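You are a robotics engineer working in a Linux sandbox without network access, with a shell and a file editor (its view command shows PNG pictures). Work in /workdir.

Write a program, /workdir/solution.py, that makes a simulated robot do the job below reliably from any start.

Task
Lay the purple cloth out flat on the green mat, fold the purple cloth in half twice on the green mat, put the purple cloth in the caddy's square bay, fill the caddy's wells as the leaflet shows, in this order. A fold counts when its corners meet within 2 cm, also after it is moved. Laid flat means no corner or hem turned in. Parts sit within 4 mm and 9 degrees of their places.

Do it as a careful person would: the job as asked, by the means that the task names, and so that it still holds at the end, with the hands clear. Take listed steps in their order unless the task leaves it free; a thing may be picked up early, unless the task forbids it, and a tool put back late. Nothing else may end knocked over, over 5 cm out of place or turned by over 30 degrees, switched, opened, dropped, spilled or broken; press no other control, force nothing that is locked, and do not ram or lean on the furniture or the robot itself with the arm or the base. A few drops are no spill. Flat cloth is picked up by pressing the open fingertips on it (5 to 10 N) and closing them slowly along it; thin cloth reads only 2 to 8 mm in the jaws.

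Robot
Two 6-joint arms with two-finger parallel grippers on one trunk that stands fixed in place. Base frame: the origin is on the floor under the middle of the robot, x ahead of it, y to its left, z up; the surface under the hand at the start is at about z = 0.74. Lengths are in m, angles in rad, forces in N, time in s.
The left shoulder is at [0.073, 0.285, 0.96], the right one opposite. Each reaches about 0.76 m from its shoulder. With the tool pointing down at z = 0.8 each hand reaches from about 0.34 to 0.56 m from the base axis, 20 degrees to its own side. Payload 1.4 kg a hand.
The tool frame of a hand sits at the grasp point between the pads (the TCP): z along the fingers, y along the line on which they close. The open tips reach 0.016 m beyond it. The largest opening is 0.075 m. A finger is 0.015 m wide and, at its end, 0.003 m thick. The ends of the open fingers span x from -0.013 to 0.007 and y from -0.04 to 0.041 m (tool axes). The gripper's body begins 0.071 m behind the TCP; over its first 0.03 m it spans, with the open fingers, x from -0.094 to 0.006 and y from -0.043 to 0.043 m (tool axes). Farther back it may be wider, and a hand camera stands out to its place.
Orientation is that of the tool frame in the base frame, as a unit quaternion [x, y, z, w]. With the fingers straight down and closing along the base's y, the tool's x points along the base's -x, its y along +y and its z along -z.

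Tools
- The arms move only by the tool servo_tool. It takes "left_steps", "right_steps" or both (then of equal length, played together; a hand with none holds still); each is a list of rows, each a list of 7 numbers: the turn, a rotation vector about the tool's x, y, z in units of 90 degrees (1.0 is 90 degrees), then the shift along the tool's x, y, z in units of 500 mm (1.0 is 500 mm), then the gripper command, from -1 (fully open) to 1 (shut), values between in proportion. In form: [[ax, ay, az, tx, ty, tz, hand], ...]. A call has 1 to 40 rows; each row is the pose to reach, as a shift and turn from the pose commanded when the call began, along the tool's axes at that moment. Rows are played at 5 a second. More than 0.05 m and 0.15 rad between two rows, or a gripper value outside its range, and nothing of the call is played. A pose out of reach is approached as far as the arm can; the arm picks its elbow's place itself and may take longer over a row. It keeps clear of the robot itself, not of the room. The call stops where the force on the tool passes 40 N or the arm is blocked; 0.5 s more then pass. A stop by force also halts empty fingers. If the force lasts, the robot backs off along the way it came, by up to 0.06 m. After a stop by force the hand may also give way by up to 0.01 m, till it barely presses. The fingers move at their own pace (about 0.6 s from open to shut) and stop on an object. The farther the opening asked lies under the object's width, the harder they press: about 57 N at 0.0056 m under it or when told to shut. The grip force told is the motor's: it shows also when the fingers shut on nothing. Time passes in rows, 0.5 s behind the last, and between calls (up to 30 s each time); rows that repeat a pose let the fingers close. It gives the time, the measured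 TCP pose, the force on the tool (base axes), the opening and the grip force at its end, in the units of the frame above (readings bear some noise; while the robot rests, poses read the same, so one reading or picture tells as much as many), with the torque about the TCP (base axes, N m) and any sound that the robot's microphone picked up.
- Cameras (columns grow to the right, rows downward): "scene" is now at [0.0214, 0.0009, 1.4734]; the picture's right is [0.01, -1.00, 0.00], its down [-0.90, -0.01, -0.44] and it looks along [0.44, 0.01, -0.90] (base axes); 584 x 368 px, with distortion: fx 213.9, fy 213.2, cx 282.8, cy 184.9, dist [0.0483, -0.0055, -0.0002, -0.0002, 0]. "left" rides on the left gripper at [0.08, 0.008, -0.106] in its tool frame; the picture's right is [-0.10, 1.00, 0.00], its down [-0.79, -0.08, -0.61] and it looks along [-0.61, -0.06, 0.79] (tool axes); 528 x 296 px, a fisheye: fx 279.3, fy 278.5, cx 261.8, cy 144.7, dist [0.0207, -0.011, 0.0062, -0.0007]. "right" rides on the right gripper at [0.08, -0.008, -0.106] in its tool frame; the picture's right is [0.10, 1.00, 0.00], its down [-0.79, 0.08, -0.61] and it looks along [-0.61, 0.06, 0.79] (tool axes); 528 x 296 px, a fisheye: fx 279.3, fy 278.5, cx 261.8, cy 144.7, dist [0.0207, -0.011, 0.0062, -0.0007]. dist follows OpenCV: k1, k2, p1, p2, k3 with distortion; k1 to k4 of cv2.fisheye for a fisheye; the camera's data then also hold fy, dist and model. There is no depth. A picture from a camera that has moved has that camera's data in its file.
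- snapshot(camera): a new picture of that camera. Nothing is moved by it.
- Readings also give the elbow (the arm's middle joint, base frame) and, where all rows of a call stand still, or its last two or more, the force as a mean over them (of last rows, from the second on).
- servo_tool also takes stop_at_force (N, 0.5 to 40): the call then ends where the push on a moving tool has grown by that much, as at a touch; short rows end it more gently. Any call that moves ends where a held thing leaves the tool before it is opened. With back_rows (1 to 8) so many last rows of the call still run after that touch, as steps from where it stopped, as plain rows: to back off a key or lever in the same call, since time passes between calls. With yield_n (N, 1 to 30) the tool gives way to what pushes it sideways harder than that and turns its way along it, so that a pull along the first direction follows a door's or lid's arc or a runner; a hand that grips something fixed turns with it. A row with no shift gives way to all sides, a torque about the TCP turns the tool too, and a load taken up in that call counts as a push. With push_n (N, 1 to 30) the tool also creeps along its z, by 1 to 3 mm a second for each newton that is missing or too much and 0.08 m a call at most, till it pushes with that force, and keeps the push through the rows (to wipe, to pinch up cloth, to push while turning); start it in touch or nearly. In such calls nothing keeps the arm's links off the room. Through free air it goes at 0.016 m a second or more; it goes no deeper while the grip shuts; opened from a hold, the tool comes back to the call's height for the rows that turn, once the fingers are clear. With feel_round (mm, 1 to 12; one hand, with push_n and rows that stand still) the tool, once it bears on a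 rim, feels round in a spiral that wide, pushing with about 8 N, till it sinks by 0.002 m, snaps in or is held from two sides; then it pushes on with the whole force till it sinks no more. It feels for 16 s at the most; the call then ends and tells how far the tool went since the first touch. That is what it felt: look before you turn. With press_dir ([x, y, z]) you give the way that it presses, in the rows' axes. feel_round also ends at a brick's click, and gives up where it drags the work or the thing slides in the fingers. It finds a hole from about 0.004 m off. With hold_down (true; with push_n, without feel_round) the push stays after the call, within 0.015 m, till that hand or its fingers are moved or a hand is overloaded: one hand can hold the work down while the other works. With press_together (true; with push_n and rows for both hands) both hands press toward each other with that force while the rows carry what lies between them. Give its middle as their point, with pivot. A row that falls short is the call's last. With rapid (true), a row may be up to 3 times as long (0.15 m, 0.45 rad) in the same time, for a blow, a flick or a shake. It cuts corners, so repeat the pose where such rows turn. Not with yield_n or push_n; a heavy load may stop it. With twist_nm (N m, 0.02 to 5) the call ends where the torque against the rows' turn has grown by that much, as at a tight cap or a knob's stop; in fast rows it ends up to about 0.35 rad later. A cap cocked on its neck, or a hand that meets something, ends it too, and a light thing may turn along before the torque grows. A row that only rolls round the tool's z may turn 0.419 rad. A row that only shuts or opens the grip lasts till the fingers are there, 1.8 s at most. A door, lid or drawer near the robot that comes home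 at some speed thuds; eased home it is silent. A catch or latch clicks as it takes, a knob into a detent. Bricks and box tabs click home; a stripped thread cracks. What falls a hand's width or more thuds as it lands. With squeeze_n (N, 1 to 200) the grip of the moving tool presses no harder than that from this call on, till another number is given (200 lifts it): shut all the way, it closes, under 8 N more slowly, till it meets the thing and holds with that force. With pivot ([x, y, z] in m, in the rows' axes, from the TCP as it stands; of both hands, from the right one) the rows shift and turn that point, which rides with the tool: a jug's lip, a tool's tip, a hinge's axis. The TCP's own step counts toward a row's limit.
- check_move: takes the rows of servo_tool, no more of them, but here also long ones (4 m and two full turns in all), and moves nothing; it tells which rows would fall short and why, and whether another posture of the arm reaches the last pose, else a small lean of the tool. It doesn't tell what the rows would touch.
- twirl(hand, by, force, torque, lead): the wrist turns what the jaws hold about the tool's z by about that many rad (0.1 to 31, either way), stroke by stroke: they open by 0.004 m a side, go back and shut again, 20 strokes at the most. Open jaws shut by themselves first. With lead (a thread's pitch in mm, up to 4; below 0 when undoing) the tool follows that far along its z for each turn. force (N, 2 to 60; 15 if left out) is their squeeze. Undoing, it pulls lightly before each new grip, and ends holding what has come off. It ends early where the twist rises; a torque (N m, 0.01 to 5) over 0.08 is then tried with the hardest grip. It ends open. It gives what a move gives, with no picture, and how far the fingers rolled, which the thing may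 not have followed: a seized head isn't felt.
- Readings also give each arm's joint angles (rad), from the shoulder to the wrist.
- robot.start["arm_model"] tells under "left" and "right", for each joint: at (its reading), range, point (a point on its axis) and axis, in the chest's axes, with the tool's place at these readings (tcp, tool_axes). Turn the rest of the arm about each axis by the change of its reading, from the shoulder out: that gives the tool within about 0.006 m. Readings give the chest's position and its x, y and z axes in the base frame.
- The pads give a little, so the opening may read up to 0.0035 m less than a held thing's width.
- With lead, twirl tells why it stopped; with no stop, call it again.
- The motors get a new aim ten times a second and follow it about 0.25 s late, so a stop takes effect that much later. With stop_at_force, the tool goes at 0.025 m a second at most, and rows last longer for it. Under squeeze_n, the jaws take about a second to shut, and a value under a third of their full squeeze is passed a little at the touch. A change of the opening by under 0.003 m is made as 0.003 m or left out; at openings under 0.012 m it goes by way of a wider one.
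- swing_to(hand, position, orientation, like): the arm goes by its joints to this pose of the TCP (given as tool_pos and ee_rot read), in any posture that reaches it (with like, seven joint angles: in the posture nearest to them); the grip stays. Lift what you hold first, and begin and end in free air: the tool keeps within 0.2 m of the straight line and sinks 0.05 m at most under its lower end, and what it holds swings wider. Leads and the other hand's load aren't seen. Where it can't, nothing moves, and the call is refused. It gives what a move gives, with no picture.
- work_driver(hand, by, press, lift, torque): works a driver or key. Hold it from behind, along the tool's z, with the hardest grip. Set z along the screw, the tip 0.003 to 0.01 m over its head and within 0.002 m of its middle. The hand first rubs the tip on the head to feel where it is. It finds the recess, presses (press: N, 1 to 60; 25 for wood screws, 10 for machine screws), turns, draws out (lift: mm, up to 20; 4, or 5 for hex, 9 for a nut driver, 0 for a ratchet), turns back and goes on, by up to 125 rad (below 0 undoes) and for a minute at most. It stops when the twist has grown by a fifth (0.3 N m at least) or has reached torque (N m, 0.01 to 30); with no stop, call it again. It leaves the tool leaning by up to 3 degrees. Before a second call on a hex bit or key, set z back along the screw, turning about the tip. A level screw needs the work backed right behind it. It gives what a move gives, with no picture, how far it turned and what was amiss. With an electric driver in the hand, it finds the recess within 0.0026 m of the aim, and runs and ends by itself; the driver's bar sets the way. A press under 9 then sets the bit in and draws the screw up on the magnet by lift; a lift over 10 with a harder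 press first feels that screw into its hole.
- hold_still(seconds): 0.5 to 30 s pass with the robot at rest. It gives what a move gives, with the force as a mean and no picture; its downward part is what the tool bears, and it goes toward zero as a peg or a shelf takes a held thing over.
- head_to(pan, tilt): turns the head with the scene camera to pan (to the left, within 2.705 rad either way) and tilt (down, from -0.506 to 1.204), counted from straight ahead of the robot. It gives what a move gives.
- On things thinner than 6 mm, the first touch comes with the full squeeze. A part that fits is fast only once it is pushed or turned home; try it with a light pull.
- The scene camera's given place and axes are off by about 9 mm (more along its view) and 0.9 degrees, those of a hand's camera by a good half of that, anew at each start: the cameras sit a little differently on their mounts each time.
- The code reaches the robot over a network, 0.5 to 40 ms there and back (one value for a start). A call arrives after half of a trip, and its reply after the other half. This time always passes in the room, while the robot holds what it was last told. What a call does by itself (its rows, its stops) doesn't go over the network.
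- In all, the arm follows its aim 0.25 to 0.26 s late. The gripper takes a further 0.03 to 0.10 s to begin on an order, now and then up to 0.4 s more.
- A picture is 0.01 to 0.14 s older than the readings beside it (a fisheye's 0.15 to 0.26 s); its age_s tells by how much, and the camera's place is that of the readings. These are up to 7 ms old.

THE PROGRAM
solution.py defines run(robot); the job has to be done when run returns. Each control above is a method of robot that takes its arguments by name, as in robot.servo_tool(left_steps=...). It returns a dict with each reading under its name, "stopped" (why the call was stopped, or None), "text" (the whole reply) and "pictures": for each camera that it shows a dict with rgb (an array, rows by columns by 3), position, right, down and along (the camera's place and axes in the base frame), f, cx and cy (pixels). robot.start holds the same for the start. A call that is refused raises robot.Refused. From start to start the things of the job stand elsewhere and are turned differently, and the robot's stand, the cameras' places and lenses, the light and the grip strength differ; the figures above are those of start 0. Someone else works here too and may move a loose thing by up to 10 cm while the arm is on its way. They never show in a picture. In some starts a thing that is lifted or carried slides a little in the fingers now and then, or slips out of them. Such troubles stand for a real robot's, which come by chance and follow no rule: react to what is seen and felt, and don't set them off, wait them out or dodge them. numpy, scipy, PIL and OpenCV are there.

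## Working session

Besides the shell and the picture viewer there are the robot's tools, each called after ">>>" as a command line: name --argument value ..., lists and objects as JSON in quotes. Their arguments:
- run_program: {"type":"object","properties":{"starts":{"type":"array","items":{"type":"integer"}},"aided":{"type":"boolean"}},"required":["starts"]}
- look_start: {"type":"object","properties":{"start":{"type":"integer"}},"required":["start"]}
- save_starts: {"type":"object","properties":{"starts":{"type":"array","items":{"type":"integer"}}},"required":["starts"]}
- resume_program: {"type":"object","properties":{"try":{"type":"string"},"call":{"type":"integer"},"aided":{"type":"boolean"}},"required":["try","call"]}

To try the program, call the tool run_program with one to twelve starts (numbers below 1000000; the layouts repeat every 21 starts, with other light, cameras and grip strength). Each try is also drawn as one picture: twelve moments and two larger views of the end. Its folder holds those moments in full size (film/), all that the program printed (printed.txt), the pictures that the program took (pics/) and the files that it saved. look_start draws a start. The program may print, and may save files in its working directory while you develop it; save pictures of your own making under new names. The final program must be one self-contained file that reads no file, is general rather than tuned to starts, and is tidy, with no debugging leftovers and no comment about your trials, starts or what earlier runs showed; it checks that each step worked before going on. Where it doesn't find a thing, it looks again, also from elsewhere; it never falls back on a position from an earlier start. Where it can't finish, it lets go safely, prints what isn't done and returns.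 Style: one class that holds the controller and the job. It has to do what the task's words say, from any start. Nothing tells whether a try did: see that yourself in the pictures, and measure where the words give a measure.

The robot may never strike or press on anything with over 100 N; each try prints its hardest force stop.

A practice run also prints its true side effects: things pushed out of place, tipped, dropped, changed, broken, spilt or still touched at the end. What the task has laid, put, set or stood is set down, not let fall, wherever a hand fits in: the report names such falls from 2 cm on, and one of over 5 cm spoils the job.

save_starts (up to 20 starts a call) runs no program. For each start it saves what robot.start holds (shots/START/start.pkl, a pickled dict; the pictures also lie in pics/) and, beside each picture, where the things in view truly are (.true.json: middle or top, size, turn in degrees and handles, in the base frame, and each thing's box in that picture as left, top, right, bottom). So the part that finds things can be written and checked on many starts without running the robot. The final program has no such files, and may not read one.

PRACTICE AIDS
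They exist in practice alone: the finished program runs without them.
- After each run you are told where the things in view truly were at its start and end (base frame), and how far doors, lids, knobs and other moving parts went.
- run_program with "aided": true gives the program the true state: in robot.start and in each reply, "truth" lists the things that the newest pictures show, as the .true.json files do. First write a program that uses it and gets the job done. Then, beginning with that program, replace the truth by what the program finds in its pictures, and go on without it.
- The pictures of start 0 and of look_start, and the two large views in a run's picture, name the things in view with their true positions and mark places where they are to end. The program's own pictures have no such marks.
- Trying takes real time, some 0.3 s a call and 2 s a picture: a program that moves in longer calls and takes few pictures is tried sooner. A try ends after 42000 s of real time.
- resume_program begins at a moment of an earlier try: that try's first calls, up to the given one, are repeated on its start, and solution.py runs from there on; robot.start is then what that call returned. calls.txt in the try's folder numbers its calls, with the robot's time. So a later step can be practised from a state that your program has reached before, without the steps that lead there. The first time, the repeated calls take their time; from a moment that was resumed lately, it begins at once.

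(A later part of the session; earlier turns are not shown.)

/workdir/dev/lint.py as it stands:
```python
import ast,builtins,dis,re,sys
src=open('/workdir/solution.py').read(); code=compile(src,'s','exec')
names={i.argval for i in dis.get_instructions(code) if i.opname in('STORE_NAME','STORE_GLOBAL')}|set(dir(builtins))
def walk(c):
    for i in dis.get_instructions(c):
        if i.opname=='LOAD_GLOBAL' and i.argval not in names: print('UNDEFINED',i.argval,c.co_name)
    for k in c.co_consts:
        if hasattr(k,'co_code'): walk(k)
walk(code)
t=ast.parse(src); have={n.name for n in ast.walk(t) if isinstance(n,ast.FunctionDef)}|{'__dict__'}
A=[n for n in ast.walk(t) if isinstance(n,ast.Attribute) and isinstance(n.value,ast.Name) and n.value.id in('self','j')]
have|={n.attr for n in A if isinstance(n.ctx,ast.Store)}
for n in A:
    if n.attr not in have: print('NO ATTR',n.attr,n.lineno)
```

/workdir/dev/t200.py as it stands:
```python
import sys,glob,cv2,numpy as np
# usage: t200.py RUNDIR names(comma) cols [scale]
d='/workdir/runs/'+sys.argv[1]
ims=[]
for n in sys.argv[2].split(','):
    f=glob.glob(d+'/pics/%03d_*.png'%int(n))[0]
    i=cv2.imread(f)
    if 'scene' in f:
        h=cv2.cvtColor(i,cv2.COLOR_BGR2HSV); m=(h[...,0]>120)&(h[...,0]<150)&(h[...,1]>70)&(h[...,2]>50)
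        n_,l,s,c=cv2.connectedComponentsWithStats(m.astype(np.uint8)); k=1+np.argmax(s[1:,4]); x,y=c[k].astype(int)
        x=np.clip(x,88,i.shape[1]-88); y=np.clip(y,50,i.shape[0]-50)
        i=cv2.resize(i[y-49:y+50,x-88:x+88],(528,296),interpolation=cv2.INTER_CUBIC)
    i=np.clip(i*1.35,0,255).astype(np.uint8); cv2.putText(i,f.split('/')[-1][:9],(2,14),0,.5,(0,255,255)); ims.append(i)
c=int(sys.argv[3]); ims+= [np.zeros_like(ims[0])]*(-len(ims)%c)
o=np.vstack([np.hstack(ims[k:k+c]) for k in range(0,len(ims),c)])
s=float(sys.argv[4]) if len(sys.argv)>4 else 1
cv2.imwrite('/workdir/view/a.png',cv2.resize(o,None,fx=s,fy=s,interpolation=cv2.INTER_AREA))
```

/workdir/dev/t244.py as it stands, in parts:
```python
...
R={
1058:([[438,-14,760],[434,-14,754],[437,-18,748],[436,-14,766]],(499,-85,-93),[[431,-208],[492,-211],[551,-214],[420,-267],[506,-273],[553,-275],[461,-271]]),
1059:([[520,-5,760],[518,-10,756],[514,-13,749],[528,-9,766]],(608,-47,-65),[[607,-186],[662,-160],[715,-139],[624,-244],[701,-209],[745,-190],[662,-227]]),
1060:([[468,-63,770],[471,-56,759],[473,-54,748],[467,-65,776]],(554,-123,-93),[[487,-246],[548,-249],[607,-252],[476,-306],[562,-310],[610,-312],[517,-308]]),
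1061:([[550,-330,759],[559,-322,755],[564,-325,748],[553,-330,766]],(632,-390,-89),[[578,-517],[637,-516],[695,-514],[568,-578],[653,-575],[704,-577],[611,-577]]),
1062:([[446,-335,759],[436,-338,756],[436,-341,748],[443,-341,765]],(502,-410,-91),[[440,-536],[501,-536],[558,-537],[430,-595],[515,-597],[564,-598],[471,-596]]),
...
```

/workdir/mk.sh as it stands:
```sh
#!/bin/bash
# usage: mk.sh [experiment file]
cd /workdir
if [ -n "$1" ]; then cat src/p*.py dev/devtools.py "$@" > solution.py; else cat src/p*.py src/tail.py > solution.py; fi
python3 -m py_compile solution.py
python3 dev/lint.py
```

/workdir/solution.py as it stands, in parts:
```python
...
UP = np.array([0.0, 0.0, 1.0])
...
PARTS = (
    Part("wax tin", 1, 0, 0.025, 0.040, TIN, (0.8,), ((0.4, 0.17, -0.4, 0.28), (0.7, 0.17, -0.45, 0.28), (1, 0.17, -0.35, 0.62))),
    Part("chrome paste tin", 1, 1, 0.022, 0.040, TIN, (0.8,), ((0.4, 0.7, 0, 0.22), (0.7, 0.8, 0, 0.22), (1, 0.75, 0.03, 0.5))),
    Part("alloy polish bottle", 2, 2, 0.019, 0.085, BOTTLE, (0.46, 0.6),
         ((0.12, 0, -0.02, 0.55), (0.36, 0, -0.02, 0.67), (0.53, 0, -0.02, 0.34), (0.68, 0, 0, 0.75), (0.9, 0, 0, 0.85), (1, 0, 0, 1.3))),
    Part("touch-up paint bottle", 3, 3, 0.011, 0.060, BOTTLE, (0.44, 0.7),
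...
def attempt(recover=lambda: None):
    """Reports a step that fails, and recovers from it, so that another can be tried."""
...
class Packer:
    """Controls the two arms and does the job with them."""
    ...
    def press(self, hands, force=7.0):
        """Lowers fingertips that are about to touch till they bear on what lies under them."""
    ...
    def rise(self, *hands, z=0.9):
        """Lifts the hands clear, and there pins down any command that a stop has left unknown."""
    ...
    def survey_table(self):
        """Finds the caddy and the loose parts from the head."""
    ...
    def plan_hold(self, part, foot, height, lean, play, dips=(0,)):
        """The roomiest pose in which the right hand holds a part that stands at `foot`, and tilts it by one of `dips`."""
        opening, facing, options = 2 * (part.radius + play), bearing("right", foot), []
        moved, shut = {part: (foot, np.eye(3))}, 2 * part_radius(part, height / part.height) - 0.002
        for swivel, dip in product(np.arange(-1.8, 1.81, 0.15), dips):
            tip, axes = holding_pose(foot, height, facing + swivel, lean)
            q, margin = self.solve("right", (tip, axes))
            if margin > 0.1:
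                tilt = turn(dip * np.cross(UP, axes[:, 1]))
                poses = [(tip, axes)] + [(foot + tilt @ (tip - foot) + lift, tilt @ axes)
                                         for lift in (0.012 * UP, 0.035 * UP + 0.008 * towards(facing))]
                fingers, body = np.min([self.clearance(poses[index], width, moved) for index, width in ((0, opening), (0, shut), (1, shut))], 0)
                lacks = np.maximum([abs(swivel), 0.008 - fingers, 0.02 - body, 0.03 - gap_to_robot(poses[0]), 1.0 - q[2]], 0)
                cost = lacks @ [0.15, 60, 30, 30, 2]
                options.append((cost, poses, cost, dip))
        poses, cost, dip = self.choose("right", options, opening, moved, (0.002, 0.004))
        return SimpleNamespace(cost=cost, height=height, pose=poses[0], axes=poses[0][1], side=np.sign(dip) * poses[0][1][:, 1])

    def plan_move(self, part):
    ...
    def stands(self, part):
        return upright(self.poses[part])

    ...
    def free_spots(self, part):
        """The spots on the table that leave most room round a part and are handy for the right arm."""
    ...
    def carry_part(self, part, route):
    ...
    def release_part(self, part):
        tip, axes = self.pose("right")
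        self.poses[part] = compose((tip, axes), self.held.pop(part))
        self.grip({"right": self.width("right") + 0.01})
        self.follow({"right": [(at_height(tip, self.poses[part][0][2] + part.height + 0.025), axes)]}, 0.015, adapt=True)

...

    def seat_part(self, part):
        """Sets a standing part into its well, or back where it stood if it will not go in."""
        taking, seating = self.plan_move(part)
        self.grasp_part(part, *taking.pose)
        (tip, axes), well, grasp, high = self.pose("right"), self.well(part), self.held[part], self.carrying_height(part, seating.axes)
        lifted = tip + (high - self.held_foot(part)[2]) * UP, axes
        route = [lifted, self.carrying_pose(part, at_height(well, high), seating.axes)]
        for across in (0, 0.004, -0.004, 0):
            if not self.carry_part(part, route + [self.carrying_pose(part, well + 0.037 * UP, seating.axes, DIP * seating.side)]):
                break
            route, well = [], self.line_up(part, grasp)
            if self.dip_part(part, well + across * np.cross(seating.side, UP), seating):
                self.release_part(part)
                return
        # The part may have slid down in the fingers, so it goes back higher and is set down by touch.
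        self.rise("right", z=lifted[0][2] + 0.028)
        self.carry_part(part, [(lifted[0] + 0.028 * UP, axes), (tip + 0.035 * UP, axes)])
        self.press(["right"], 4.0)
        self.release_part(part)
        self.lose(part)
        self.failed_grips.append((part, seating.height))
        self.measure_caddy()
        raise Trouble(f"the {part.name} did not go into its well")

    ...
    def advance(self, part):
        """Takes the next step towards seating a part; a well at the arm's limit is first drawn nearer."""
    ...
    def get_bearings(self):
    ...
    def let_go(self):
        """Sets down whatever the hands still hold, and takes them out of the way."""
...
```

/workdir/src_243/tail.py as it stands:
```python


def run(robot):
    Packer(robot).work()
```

View /workdir/view/a.png

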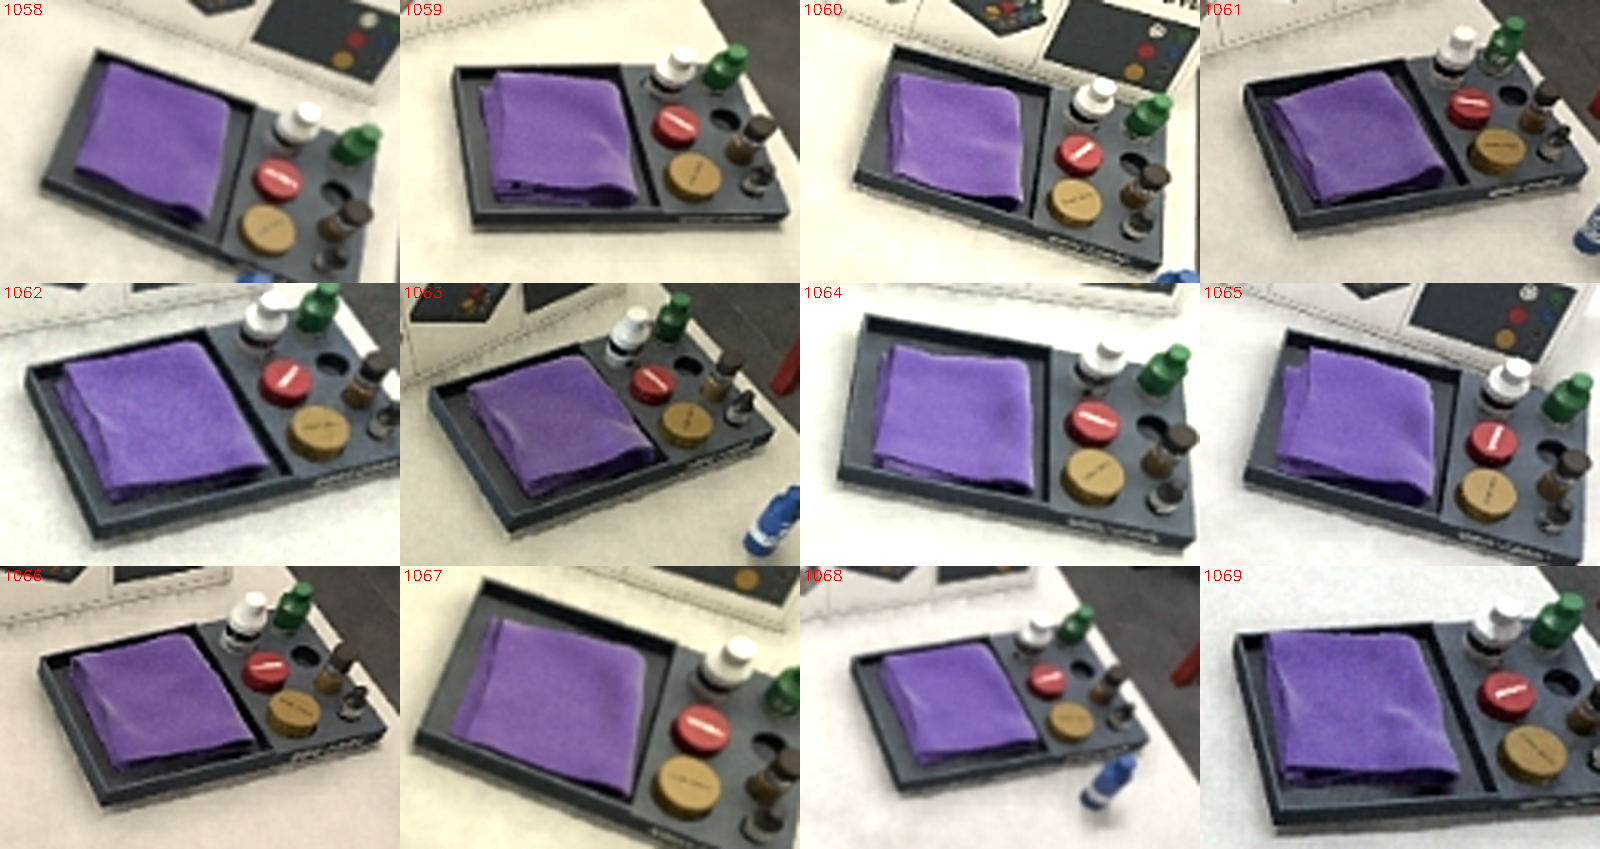

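View /workdir/runs/244_start1060/film.png

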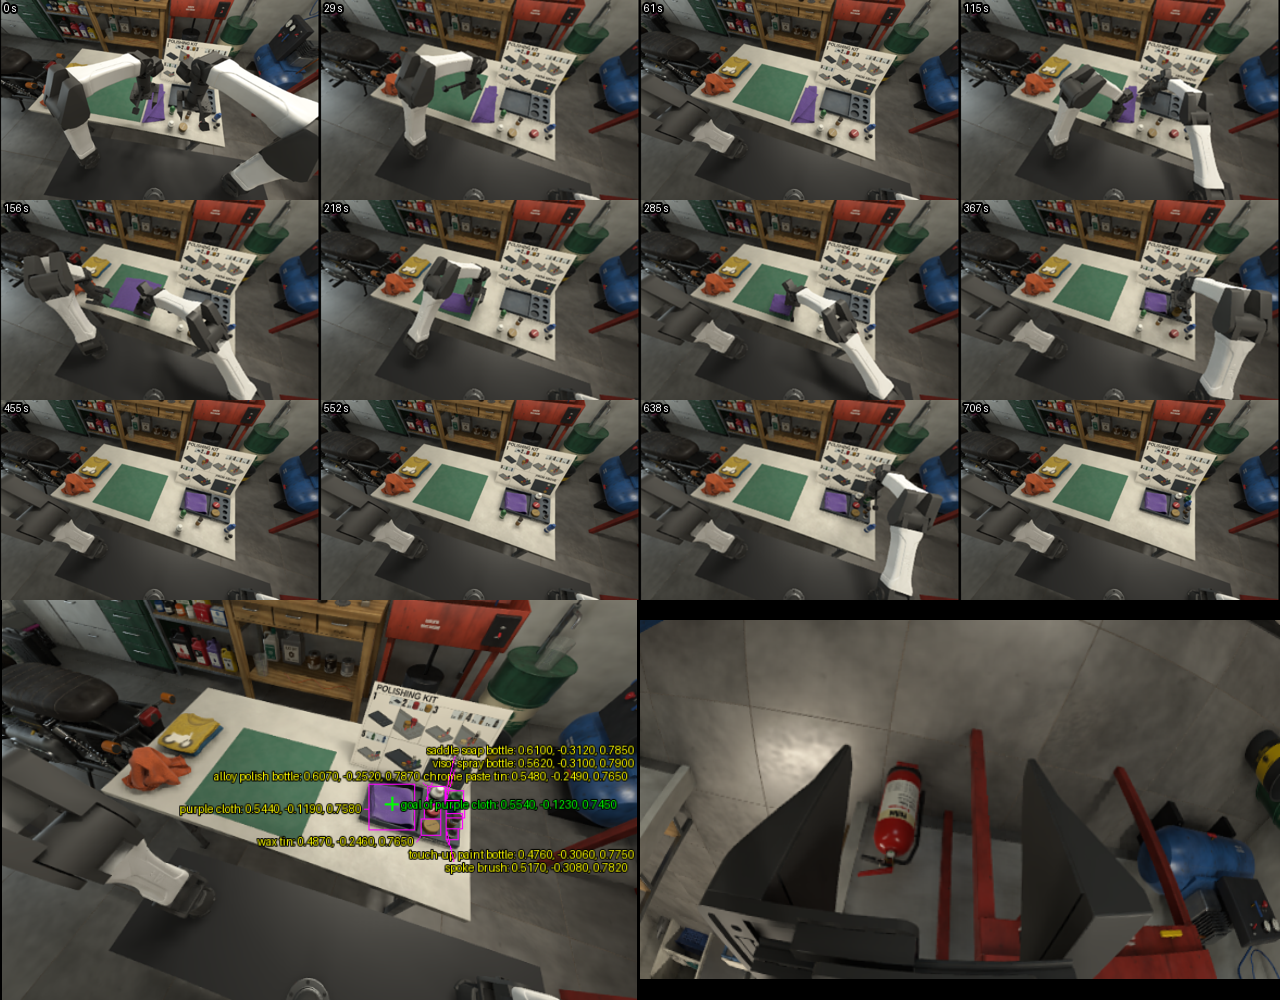

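```bash
cd /workdir && python3 - <<'Q'
import numpy as np
from scipy.optimize import least_squares
src=open('dev/t244.py').read().split('ims=[]')[0]; exec(src)
for s,(c,b,p) in R.items():
    def res(f):
        a=np.radians(f[2]+90); M=np.array([[np.cos(a),-np.sin(a)],[np.sin(a),np.cos(a)]]); return ((np.array(p)-f[:2])@M-1e3*W).ravel()
    b=np.array(b,float); f=least_squares(res,b,bounds=(b-.5,b+.5)).x; g=least_squares(res,b).x
    print(s,'mean offset',res(b).reshape(-1,2).mean(0).round(1),'worst within rounding %.1f'%np.linalg.norm(res(f).reshape(-1,2),axis=1).max(),'worst against the well pattern %.1f'%np.linalg.norm(res(g).reshape(-1,2),axis=1).max())
Q
grep -nE "open\(|pickle|truth|imwrite|imread|time\.sleep|TODO|debug" solution.py; grep -n "print(" solution.py; grep -nE "^class |^def run" solution.py; python3 -m pyflakes solution.py 2>&1 | head
```

```text
1058 mean offset [-1.6  0.8] worst within rounding 1.4 worst against the well pattern 1.2
1059 mean offset [-1.1  1.2] worst within rounding 1.7 worst against the well pattern 1.8
1060 mean offset [-0.5  1.2] worst within rounding 1.3 worst against the well pattern 0.7
1061 mean offset [1.6 1.2] worst within rounding 2.9 worst against the well pattern 2.1
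1062 mean offset [-0.9  1. ] worst within rounding 1.5 worst against the well pattern 1.3
1063 mean offset [-1.6  0.9] worst within rounding 1.3 worst against the well pattern 1.3
1064 mean offset [-0.8  1.4] worst within rounding 2.0 worst against the well pattern 1.7
1065 mean offset [-0.9  1.6] worst within rounding 1.9 worst against the well pattern 0.6
1066 mean offset [-1.1  1.5] worst within rounding 2.4 worst against the well pattern 2.2
1067 mean offset [-0.2  0.4] worst within rounding 2.2 worst against the well pattern 2.2
1068 mean offset [-1.9  1.2] worst within rounding 1.5 worst against the well pattern 1.0
1069 mean offset [0.6 0.6] worst within rounding 2.2 worst against the well pattern 2.6
1380:    def lies_open(self, shape):
1797:                self.spread(*self.take_near_hem(shape) if self.lies_open(shape) else self.take_free_hem(self.choose_hem(shape)))
1810:                if not self.lies_open(shape):
124:        print(f"Trying again, as {trouble}.")
2198:            print(f"Not done: {', '.join(name for _, name in steps)} ({trouble}).")
110:class Trouble(Exception):
114:class NoRoom(Trouble):
805:class Packer:
2203:def run(robot):
python3.13: No module named pyflakes
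```

>>> run_program --starts '[1070,1071,1072,1073,1074,1075,1076,1077,1078]'

```text
start 1070: the program ran to its end; ended at 744 s after 497 calls; force stops 0; side effects: none; picture: runs/245_start1070/film.png
truly, at the start (base frame, m): purple cloth middle [0.516, -0.191, 0.749], its own corners [[0.617, -0.229, 0.762], [0.333, -0.183, 0.766], [0.389, -0.181, 0.748], [0.674, -0.124, 0.743]], 43% lying open; green mat top [0.511, 0.104, 0.741], turned -79.0 degrees; caddy's square bay top [0.631, -0.36, 0.745], turned -79.0 degrees; wax tin middle [0.493, -0.434, 0.76], turned -71.0 degrees; chrome paste tin middle [0.487, -0.528, 0.76], turned -114.0 degrees; alloy polish bottle middle [0.471, -0.35, 0.782], turned 72.0 degrees; touch-up paint bottle middle [0.429, -0.458, 0.77], turned 133.0 degrees; visor spray bottle middle [0.402, -0.535, 0.785], turned 51.0 degrees; saddle soap bottle middle [0.359, -0.311, 0.78], turned 93.0 degrees; spoke brush middle [0.479, -0.604, 0.777], turned 114.0 degrees
truly, at the end (base frame, m): purple cloth middle [0.641, -0.372, 0.758], its own corners [[0.566, -0.306, 0.76], [0.568, -0.304, 0.755], [0.566, -0.31, 0.748], [0.574, -0.309, 0.766]], 26% lying open; green mat top [0.511, 0.104, 0.741], turned -79.0 degrees; caddy's square bay top [0.635, -0.363, 0.745], turned -83.0 degrees; wax tin middle [0.591, -0.495, 0.765], turned -71.0 degrees; chrome paste tin middle [0.651, -0.488, 0.765], turned -81.0 degrees; alloy polish bottle middle [0.709, -0.482, 0.787], turned 44.0 degrees; touch-up paint bottle middle [0.589, -0.557, 0.775], turned 128.0 degrees; visor spray bottle middle [0.675, -0.546, 0.79], turned 80.0 degrees; saddle soap bottle middle [0.721, -0.541, 0.785], turned 55.0 degrees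; spoke brush middle [0.629, -0.552, 0.782], turned 139.0 degrees; orange t-shirt middle [0.295, 0.458, 0.777], its own corners (two of the hem, then the upper outer ends) [[0.223, 0.443, 0.741], [0.291, 0.47, 0.741], [0.366, 0.374, 0.741], [0.231, 0.529, 0.741]], the middle of its top edge [0.375, 0.462, 0.747], 19% lying open

start 1071: the program ran to its end; ended at 675 s after 434 calls; force stops 0; side effects: none; picture: runs/245_start1071/film.png
truly, at the start (base frame, m): purple cloth middle [0.394, -0.103, 0.749], its own corners [[0.497, -0.137, 0.762], [0.211, -0.103, 0.766], [0.267, -0.099, 0.748], [0.549, -0.03, 0.743]], 43% lying open; green mat top [0.376, 0.191, 0.741], turned -77.0 degrees; caddy's square bay top [0.517, -0.268, 0.745], turned -77.0 degrees; wax tin middle [0.315, -0.39, 0.76], turned 96.0 degrees; chrome paste tin middle [0.383, -0.455, 0.76], turned -109.0 degrees; alloy polish bottle middle [0.378, -0.337, 0.782], turned -143.0 degrees; touch-up paint bottle middle [0.245, -0.412, 0.77], turned -130.0 degrees; visor spray bottle middle [0.303, -0.475, 0.785], turned 6.0 degrees; saddle soap bottle middle [0.279, -0.33, 0.78], turned 141.0 degrees; spoke brush middle [0.24, -0.201, 0.777], turned -31.0 degrees; caddy middle [0.531, -0.327, 0.755], turned -77.0 degrees
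truly, at the end (base frame, m): purple cloth middle [0.515, -0.275, 0.758], its own corners [[0.418, -0.239, 0.756], [0.43, -0.23, 0.756], [0.431, -0.232, 0.748], [0.431, -0.232, 0.766]], 26% lying open; green mat top [0.376, 0.191, 0.741], turned -77.0 degrees; caddy's square bay top [0.517, -0.268, 0.745], turned -77.0 degrees; wax tin middle [0.488, -0.404, 0.765], turned 110.0 degrees; chrome paste tin middle [0.548, -0.39, 0.765], turned -94.0 degrees; alloy polish bottle middle [0.603, -0.377, 0.787], turned -145.0 degrees; touch-up paint bottle middle [0.495, -0.465, 0.775], turned 154.0 degrees; visor spray bottle middle [0.579, -0.446, 0.79], turned 44.0 degrees; saddle soap bottle middle [0.623, -0.434, 0.785], turned -157.0 degrees; spoke brush middle [0.534, -0.455, 0.782], turned -122.0 degrees; orange t-shirt middle [0.146, 0.535, 0.778], its own corners (two of the hem, then the upper outer ends) [[0.075, 0.517, 0.741], [0.141, 0.547, 0.741], [0.22, 0.455, 0.741], [0.078, 0.604, 0.741]], the middle of its top edge [0.225, 0.543, 0.747], 19% lying open; folded yellow t-shirt middle [0.369, 0.599, 0.771], turned -75.0 degrees; folded blue t-shirt middle [0.382, 0.594, 0.75], turned -78.0 degrees

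start 1072: the program ran to its end; ended at 619 s after 416 calls; force stops 0; side effects: none; picture: runs/245_start1072/film.png
truly, at the start (base frame, m): purple cloth middle [0.424, -0.208, 0.749], its own corners [[0.522, -0.254, 0.762], [0.242, -0.185, 0.766], [0.299, -0.187, 0.748], [0.587, -0.154, 0.743]], 43% lying open; green mat top [0.443, 0.086, 0.741], turned -84.0 degrees; caddy's square bay top [0.526, -0.386, 0.745], turned -84.0 degrees; wax tin middle [0.265, -0.42, 0.76], turned 27.0 degrees; chrome paste tin middle [0.364, -0.424, 0.76], turned 151.0 degrees; alloy polish bottle middle [0.278, -0.541, 0.782], turned 158.0 degrees; touch-up paint bottle middle [0.348, -0.5, 0.77], turned -160.0 degrees; visor spray bottle middle [0.312, -0.651, 0.785], turned 32.0 degrees; saddle soap bottle middle [0.374, -0.335, 0.78], turned 28.0 degrees; spoke brush middle [0.405, -0.608, 0.777], turned 71.0 degrees; caddy middle [0.532, -0.446, 0.755], turned -84.0 degrees
truly, at the end (base frame, m): purple cloth middle [0.527, -0.386, 0.757], its own corners [[0.453, -0.325, 0.761], [0.442, -0.329, 0.759], [0.443, -0.335, 0.748], [0.451, -0.33, 0.766]], 27% lying open; green mat top [0.443, 0.086, 0.741], turned -84.0 degrees; caddy's square bay top [0.526, -0.386, 0.745], turned -84.0 degrees; wax tin middle [0.481, -0.519, 0.765], turned 64.0 degrees; chrome paste tin middle [0.542, -0.511, 0.765], turned 149.0 degrees; alloy polish bottle middle [0.597, -0.504, 0.787], turned -158.0 degrees; touch-up paint bottle middle [0.479, -0.578, 0.775], turned -160.0 degrees; visor spray bottle middle [0.563, -0.569, 0.79], turned 77.0 degrees; saddle soap bottle middle [0.61, -0.563, 0.785], turned 17.0 degrees; spoke brush middle [0.518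, -0.574, 0.782], turned 80.0 degrees; orange t-shirt middle [0.257, 0.456, 0.778], its own corners (two of the hem, then the upper outer ends) [[0.184, 0.448, 0.741], [0.253, 0.469, 0.741], [0.321, 0.368, 0.741], [0.198, 0.534, 0.741]], the middle of its top edge [0.336, 0.455, 0.747], 19% lying open

start 1073: the program ran to its end; ended at 664 s after 420 calls; force stops 0; side effects: none; picture: runs/245_start1073/film.png
truly, at the start (base frame, m): purple cloth middle [0.501, 0.01, 0.749], its own corners [[0.594, -0.045, 0.762], [0.322, 0.05, 0.766], [0.378, 0.042, 0.748], [0.668, 0.048, 0.743]], 43% lying open; green mat top [0.548, 0.301, 0.741], turned -89.0 degrees; caddy's square bay top [0.585, -0.177, 0.745], turned -89.0 degrees; wax tin middle [0.412, -0.128, 0.76], turned -57.0 degrees; chrome paste tin middle [0.372, -0.392, 0.76], turned -126.0 degrees; alloy polish bottle middle [0.427, -0.319, 0.782], turned -61.0 degrees; touch-up paint bottle middle [0.361, -0.295, 0.77], turned 110.0 degrees; visor spray bottle middle [0.364, -0.221, 0.785], turned -42.0 degrees; saddle soap bottle middle [0.31, -0.083, 0.78], turned 64.0 degrees; spoke brush middle [0.422, -0.212, 0.777], turned 42.0 degrees
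truly, at the end (base frame, m): purple cloth middle [0.583, -0.181, 0.758], its own corners [[0.507, -0.118, 0.761], [0.508, -0.116, 0.755], [0.509, -0.115, 0.748], [0.511, -0.125, 0.767]], 27% lying open; green mat top [0.548, 0.301, 0.741], turned -89.0 degrees; caddy's square bay top [0.585, -0.177, 0.745], turned -89.0 degrees; wax tin middle [0.526, -0.304, 0.765], turned -84.0 degrees; chrome paste tin middle [0.588, -0.304, 0.765], turned -92.0 degrees; alloy polish bottle middle [0.646, -0.303, 0.787], turned -59.0 degrees; touch-up paint bottle middle [0.519, -0.365, 0.775], turned 99.0 degrees; visor spray bottle middle [0.605, -0.363, 0.79], turned -64.0 degrees; saddle soap bottle middle [0.653, -0.363, 0.785], turned 32.0 degrees; spoke brush middle [0.56, -0.364, 0.782], turned 20.0 degrees; orange t-shirt middle [0.397, 0.687, 0.778], its own corners (two of the hem, then the upper outer ends) [[0.324, 0.685, 0.741], [0.395, 0.7, 0.741], [0.453, 0.592, 0.741], [0.346, 0.769, 0.741]], the middle of its top edge [0.477, 0.678, 0.747], 19% lying open

start 1074: the program ran to its end; ended at 632 s after 416 calls; force stops 0; side effects: none; picture: runs/245_start1074/film.png
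truly, at the start (base frame, m): purple cloth middle [0.547, 0.027, 0.749], its own corners [[0.631, -0.041, 0.762], [0.375, 0.091, 0.766], [0.43, 0.075, 0.748], [0.718, 0.041, 0.743]], 43% lying open; green mat top [0.633, 0.309, 0.741], turned -97.0 degrees; caddy's square bay top [0.605, -0.17, 0.745], turned -97.0 degrees; wax tin middle [0.457, -0.186, 0.76], turned -97.0 degrees; chrome paste tin middle [0.376, -0.358, 0.76], turned -109.0 degrees; alloy polish bottle middle [0.419, -0.284, 0.782], turned -168.0 degrees; touch-up paint bottle middle [0.451, -0.083, 0.77], turned -45.0 degrees; visor spray bottle middle [0.367, -0.117, 0.785], turned 2.0 degrees; saddle soap bottle middle [0.354, -0.186, 0.78], turned 33.0 degrees; spoke brush middle [0.329, -0.271, 0.777], turned 82.0 degrees; caddy middle [0.598, -0.231, 0.755], turned -97.0 degrees
truly, at the end (base frame, m): purple cloth middle [0.599, -0.168, 0.757], its own corners [[0.524, -0.1, 0.762], [0.526, -0.098, 0.757], [0.531, -0.098, 0.75], [0.53, -0.107, 0.767]], 26% lying open; green mat top [0.633, 0.309, 0.741], turned -97.0 degrees; caddy's square bay top [0.605, -0.17, 0.745], turned -97.0 degrees; wax tin middle [0.528, -0.288, 0.765], turned -111.0 degrees; chrome paste tin middle [0.59, -0.296, 0.765], turned -99.0 degrees; alloy polish bottle middle [0.647, -0.302, 0.787], turned -171.0 degrees; touch-up paint bottle middle [0.514, -0.347, 0.775], turned -80.0 degrees; visor spray bottle middle [0.599, -0.357, 0.79], turned -36.0 degrees; saddle soap bottle middle [0.647, -0.364, 0.785], turned 22.0 degrees; spoke brush middle [0.554, -0.351, 0.782], turned 69.0 degrees

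start 1075: the program ran to its end; ended at 1044 s after 526 calls; force stops 0; side effects: none; picture: runs/245_start1075/film.png
truly, at the start (base frame, m): purple cloth middle [0.485, 0.067, 0.749], its own corners [[0.561, -0.01, 0.762], [0.322, 0.151, 0.766], [0.375, 0.129, 0.748], [0.656, 0.061, 0.743]], 43% lying open; green mat top [0.604, 0.336, 0.741], turned -104.0 degrees; caddy's square bay top [0.519, -0.136, 0.745], turned -104.0 degrees; wax tin middle [0.35, -0.135, 0.76], turned 37.0 degrees; chrome paste tin middle [0.296, -0.302, 0.76], turned -45.0 degrees; alloy polish bottle middle [0.336, -0.237, 0.782], turned -118.0 degrees; touch-up paint bottle middle [0.283, -0.121, 0.77], turned 80.0 degrees; visor spray bottle middle [0.225, -0.309, 0.785], turned 80.0 degrees; saddle soap bottle middle [0.289, -0.025, 0.78], turned -131.0 degrees; spoke brush middle [0.202, -0.25, 0.777], turned 137.0 degrees; caddy middle [0.504, -0.195, 0.755], turned -104.0 degrees; polishing kit leaflet middle [0.752, -0.222, 0.873], turned -105.0 degrees
truly, at the end (base frame, m): purple cloth middle [0.508, -0.136, 0.758], its own corners [[0.453, -0.056, 0.76], [0.448, -0.053, 0.755], [0.45, -0.055, 0.748], [0.451, -0.065, 0.765]], 26% lying open; green mat top [0.604, 0.336, 0.741], turned -104.0 degrees; caddy's square bay top [0.519, -0.136, 0.745], turned -104.0 degrees; wax tin middle [0.428, -0.244, 0.765], turned 14.0 degrees; chrome paste tin middle [0.489, -0.258, 0.765], turned -99.0 degrees; alloy polish bottle middle [0.545, -0.274, 0.787], turned -131.0 degrees; touch-up paint bottle middle [0.407, -0.301, 0.775], turned 14.0 degrees; visor spray bottle middle [0.364, 0.096, 0.785], turned -177.0 degrees; saddle soap bottle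 middle [0.289, -0.025, 0.78], turned -131.0 degrees; spoke brush middle [0.192, -0.247, 0.777], turned 135.0 degrees
Trying again, as the spoke brush did not go into its well.
Trying again, as the hand has no way to move the spoke brush.
Trying again, as the hand has no way to move the spoke brush.
Trying again, as the hand has no way to move the spoke brush.
Trying again, as the hand has no way to move the spoke brush.
Trying again, as the hand has no way to move the spoke brush.
Trying again, as the hand has no way to move the spoke brush.
Trying again, as the hand has no way to move the spoke brush.
Trying again, as the hand has no way to move the spoke brush.
Trying again, as the hand has no way to move the spoke brush.
Trying again, as the hand has no way to move the spoke brush.
Trying again, as the hand has no way to move the spoke brush.
Not done: filling the wells (the spoke brush could not be put into its well).

start 1076: the program ran to its end; ended at 731 s after 443 calls; force stops 0; side effects: none; picture: runs/245_start1076/film.png
truly, at the start (base frame, m): purple cloth middle [0.496, 0.03, 0.749], its own corners [[0.598, -0.005, 0.762], [0.313, 0.033, 0.766], [0.369, 0.036, 0.748], [0.652, 0.101, 0.743]], 43% lying open; green mat top [0.483, 0.324, 0.741], turned -77.0 degrees; caddy's square bay top [0.616, -0.136, 0.745], turned -77.0 degrees; wax tin middle [0.434, -0.325, 0.76], turned 78.0 degrees; chrome paste tin middle [0.519, -0.397, 0.76], turned 119.0 degrees; alloy polish bottle middle [0.332, -0.085, 0.782], turned -128.0 degrees; touch-up paint bottle middle [0.457, -0.171, 0.77], turned 120.0 degrees; visor spray bottle middle [0.402, -0.161, 0.785], turned -155.0 degrees; saddle soap bottle middle [0.453, -0.089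, 0.78], turned -150.0 degrees; spoke brush middle [0.43, -0.229, 0.777], turned -91.0 degrees
truly, at the end (base frame, m): purple cloth middle [0.607, -0.139, 0.758], its own corners [[0.516, -0.101, 0.766], [0.525, -0.091, 0.757], [0.519, -0.096, 0.748], [0.517, -0.101, 0.772]], 26% lying open; green mat top [0.483, 0.324, 0.741], turned -77.0 degrees; caddy's square bay top [0.616, -0.137, 0.745], turned -77.0 degrees; wax tin middle [0.584, -0.273, 0.765], turned 84.0 degrees; chrome paste tin middle [0.644, -0.259, 0.765], turned 135.0 degrees; alloy polish bottle middle [0.701, -0.248, 0.787], turned 174.0 degrees; touch-up paint bottle middle [0.59, -0.333, 0.775], turned 125.0 degrees; visor spray bottle middle [0.673, -0.315, 0.79], turned -179.0 degrees; saddle soap bottle middle [0.72, -0.304, 0.785], turned 174.0 degrees; spoke brush middle [0.63, -0.325, 0.782], turned -105.0 degrees; orange t-shirt middle [0.258, 0.671, 0.778], its own corners (two of the hem, then the upper outer ends) [[0.186, 0.655, 0.741], [0.253, 0.684, 0.741], [0.331, 0.591, 0.741], [0.191, 0.742, 0.741]], the middle of its top edge [0.337, 0.679, 0.747], 19% lying open
Trying again, as the touch-up paint bottle is no longer under the hand.

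start 1077: the program ran to its end; ended at 618 s after 398 calls; force stops 0; side effects: none; picture: runs/245_start1077/film.png
truly, at the start (base frame, m): purple cloth middle [0.402, -0.211, 0.749], its own corners [[0.491, -0.272, 0.762], [0.225, -0.161, 0.766], [0.281, -0.172, 0.748], [0.571, -0.183, 0.743]], 43% lying open; green mat top [0.465, 0.076, 0.741], turned -92.0 degrees; caddy's square bay top [0.475, -0.403, 0.745], turned -92.0 degrees; wax tin middle [0.285, -0.437, 0.76], turned 117.0 degrees; chrome paste tin middle [0.298, -0.593, 0.76], turned 167.0 degrees; alloy polish bottle middle [0.216, -0.639, 0.782], turned -40.0 degrees; touch-up paint bottle middle [0.237, -0.309, 0.77], turned 69.0 degrees; visor spray bottle middle [0.25, -0.529, 0.785], turned 114.0 degrees; saddle soap bottle middle [0.312, -0.524, 0.78], turned -96.0 degrees; spoke brush middle [0.217, -0.38, 0.777], turned -76.0 degrees; caddy middle [0.473, -0.464, 0.755], turned -92.0 degrees
truly, at the end (base frame, m): purple cloth middle [0.477, -0.404, 0.757], its own corners [[0.403, -0.334, 0.758], [0.408, -0.331, 0.754], [0.412, -0.338, 0.748], [0.409, -0.337, 0.764]], 26% lying open; green mat top [0.465, 0.076, 0.741], turned -92.0 degrees; caddy's square bay top [0.475, -0.403, 0.745], turned -92.0 degrees; wax tin middle [0.409, -0.526, 0.765], turned 142.0 degrees; chrome paste tin middle [0.47, -0.528, 0.765], turned -170.0 degrees; alloy polish bottle middle [0.53, -0.531, 0.787], turned 0.0 degrees; touch-up paint bottle middle [0.398, -0.586, 0.775], turned 94.0 degrees; visor spray bottle middle [0.484, -0.589, 0.79], turned 158.0 degrees; saddle soap bottle middle [0.533, -0.592, 0.785], turned -39.0 degrees; spoke brush middle [0.439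, -0.588, 0.782], turned -152.0 degrees; orange t-shirt middle [0.337, 0.47, 0.777], its own corners (two of the hem, then the upper outer ends) [[0.264, 0.473, 0.741], [0.335, 0.484, 0.741], [0.387, 0.373, 0.741], [0.29, 0.556, 0.741]], the middle of its top edge [0.415, 0.457, 0.747], 19% lying open

start 1078: the program ran to its end; ended at 672 s after 435 calls; force stops 0; side effects: none; picture: runs/245_start1078/film.png
truly, at the start (base frame, m): purple cloth middle [0.459, 0.081, 0.749], its own corners [[0.562, 0.047, 0.762], [0.276, 0.082, 0.766], [0.332, 0.086, 0.748], [0.614, 0.154, 0.743]], 43% lying open; green mat top [0.442, 0.375, 0.741], turned -77.0 degrees; caddy's square bay top [0.582, -0.084, 0.745], turned -77.0 degrees; wax tin middle [0.43, -0.119, 0.76], turned -78.0 degrees; chrome paste tin middle [0.496, -0.331, 0.76], turned -81.0 degrees; alloy polish bottle middle [0.392, -0.057, 0.782], turned 8.0 degrees; touch-up paint bottle middle [0.318, -0.111, 0.77], turned 51.0 degrees; visor spray bottle middle [0.422, -0.281, 0.785], turned -30.0 degrees; saddle soap bottle middle [0.37, -0.153, 0.78], turned 107.0 degrees; spoke brush middle [0.39, -0.361, 0.777], turned -106.0 degrees
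truly, at the end (base frame, m): purple cloth middle [0.569, -0.085, 0.758], its own corners [[0.48, -0.044, 0.765], [0.481, -0.039, 0.76], [0.482, -0.041, 0.748], [0.481, -0.047, 0.772]], 26% lying open; green mat top [0.442, 0.375, 0.741], turned -77.0 degrees; caddy's square bay top [0.582, -0.084, 0.745], turned -77.0 degrees; wax tin middle [0.551, -0.22, 0.765], turned -104.0 degrees; chrome paste tin middle [0.611, -0.206, 0.765], turned -61.0 degrees; alloy polish bottle middle [0.668, -0.194, 0.787], turned -19.0 degrees; touch-up paint bottle middle [0.558, -0.281, 0.775], turned 16.0 degrees; visor spray bottle middle [0.641, -0.261, 0.79], turned -31.0 degrees; saddle soap bottle middle [0.689, -0.252, 0.785], turned 106.0 degrees; spoke brush middle [0.597, -0.271, 0.782], turned -93.0 degrees; orange t-shirt middle [0.213, 0.72, 0.778], its own corners (two of the hem, then the upper outer ends) [[0.142, 0.703, 0.741], [0.208, 0.732, 0.741], [0.287, 0.64, 0.741], [0.145, 0.789, 0.741]], the middle of its top edge [0.292, 0.728, 0.747], 19% lying open
```

```bash
cd /workdir && python3 - <<'Q'
import numpy as np
from scipy.spatial.distance import pdist
for s,c in {1070:[[566,-306],[568,-304],[566,-310],[574,-309]],1071:[[418,-239],[430,-230],[431,-232],[431,-232]],1072:[[453,-325],[442,-329],[443,-335],[451,-330]],1073:[[507,-118],[508,-116],[509,-115],[511,-125]],1074:[[524,-100],[526,-98],[531,-98],[530,-107]],1075:[[453,-56],[448,-53],[450,-55],[451,-65]],1076:[[516,-101],[525,-91],[519,-96],[517,-101]],1077:[[403,-334],[408,-331],[412,-338],[409,-337]],1078:[[480,-44],[481,-39],[482,-41],[481,-47]]}.items(): print(s,'%.1f'%pdist(c).max(),end='; ')
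Q
echo; N=$(ls runs/245_start1075/pics | grep png | awk -F_ '$1>335{print $1+0}' | head -20 | paste -sd,); echo $N; python3 dev/t200.py 245_start1075 $N 4 0.72
```

```text
1070 8.5; 1071 15.0; 1072 14.1; 1073 10.2; 1074 9.8; 1075 12.4; 1076 13.5; 1077 9.8; 1078 8.0; 
339,342,345,349,358,369,372,375,379,389,401,404,407,410,414,423,433,444,454,479
```

View /workdir/view/a.png

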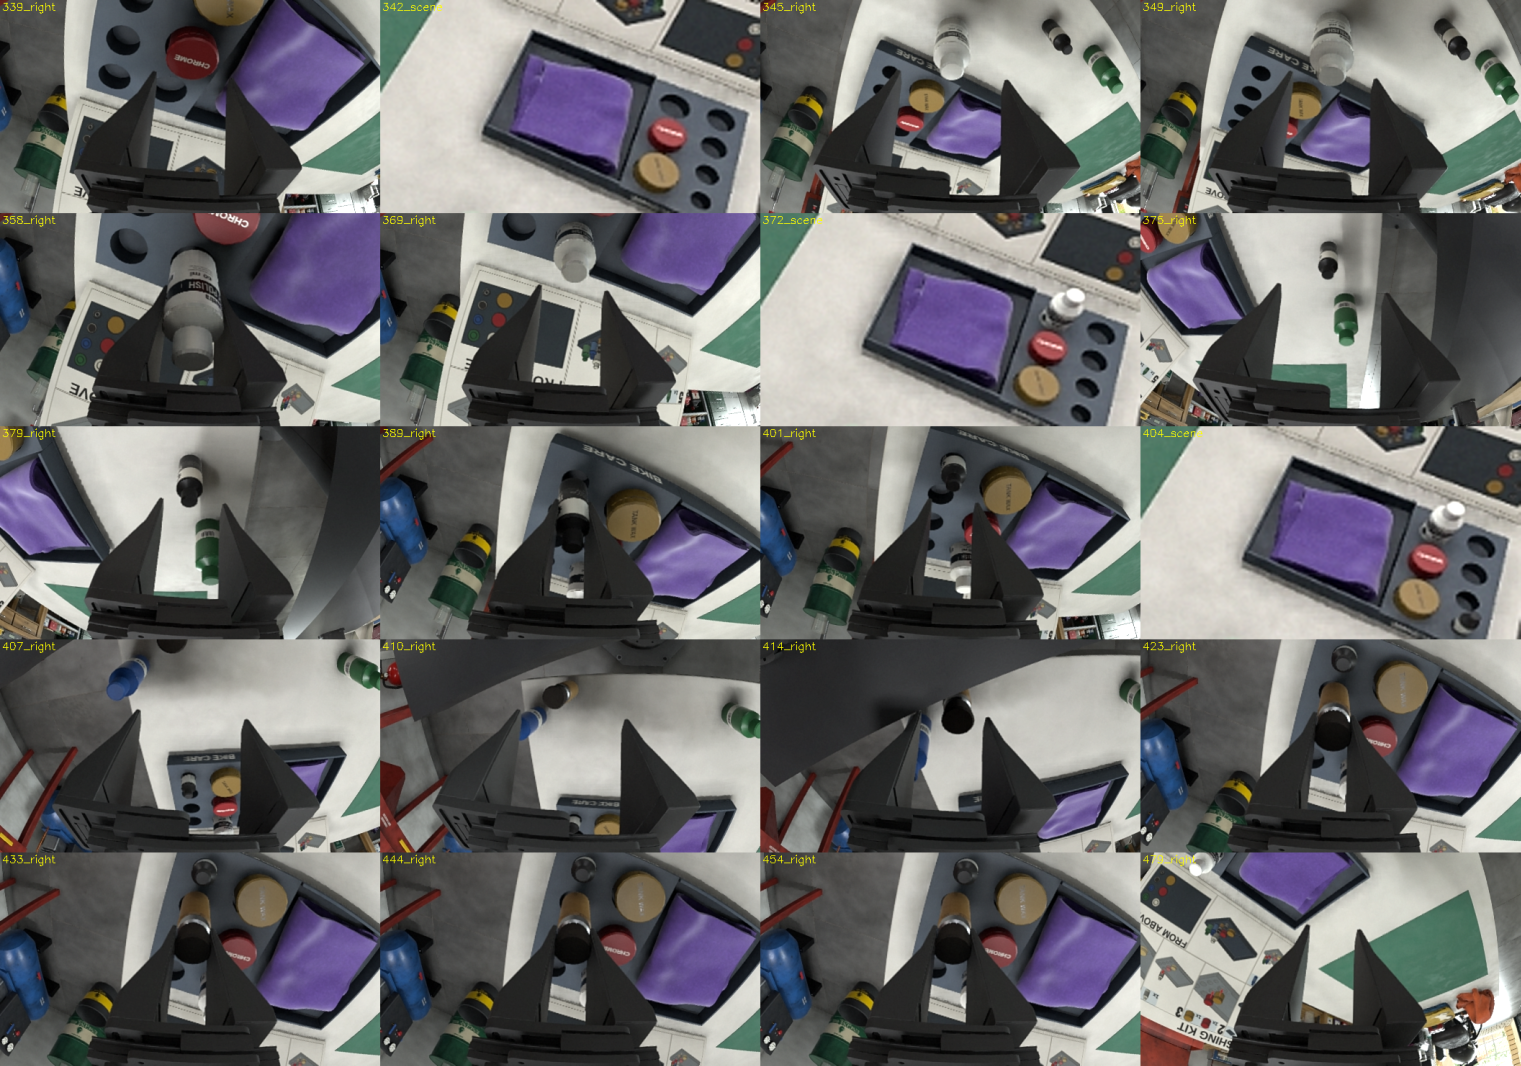

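```bash
cd /workdir && python3 - <<'Q'
import sys; sys.path.insert(0,'dev'); from ed import *
sub('''        return SimpleNamespace(cost=cost, height=height, pose=poses[0], axes=poses[0][1], side=np.sign(dip) * poses[0][1][:, 1])
''','''        axes = poses[0][1]
        return SimpleNamespace(cost=cost, height=height, lean=lean, pose=poses[0], axes=axes, side=np.sign(dip) * axes[:, 1])
''')
sub('''    def seat_part(self, part):
        """Sets a standing part into its well, or back where it stood if it will not go in."""
''','''    def put_by(self, part, hold):
        """Stands the held part on a handy spot, or else where it stood; by touch, as it may have slid in the fingers."""
        for spot in self.free_spots(part):
            with suppress(Trouble):
                hold = self.plan_hold(part, spot, hold.height, hold.lean, 0.01)
                break
        tip, axes = hold.pose
        self.rise("right", z=tip[2] + 0.125)
        self.carry_part(part, [(tip + height * UP, axes) for height in (0.125, 0.035)])
        self.press(["right"], 4.0)
        self.release_part(part)

    def seat_part(self, part):
        """Sets a standing part into its well, or on the table for a new grip if it will not go in."""
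''')
sub('''        # The part may have slid down in the fingers, so it goes back higher and is set down by touch.
        self.rise("right", z=lifted[0][2] + 0.028)
        self.carry_part(part, [(lifted[0] + 0.028 * UP, axes), (tip + 0.035 * UP, axes)])
        self.press(["right"], 4.0)
        self.release_part(part)
''','''        self.put_by(part, taking)
''')
Q
./mk.sh | tail -5; cp solution.py cand_246.py; diff safe_243.py cand_246.py | wc -l; cat >> solution.py <<'Q'


def run(robot):
    j = Packer(robot); j.get_bearings(); real = Packer.dip_part
    for part in (PARTS[4], PARTS[0]):
        Packer.dip_part = lambda *a: False
        for n in range(4):
            if part in j.seated: break
            j.survey_table(); print(part.name, np.round(j.poses[part][0], 3), 'stands', j.stands(part))
            with attempt(): j.advance(part)
            if any(p is part for p, _ in j.failed_grips): Packer.dip_part = real
        print(part.name, 'seated', part in j.seated)
    j.let_go()
Q
```

```text
30
```

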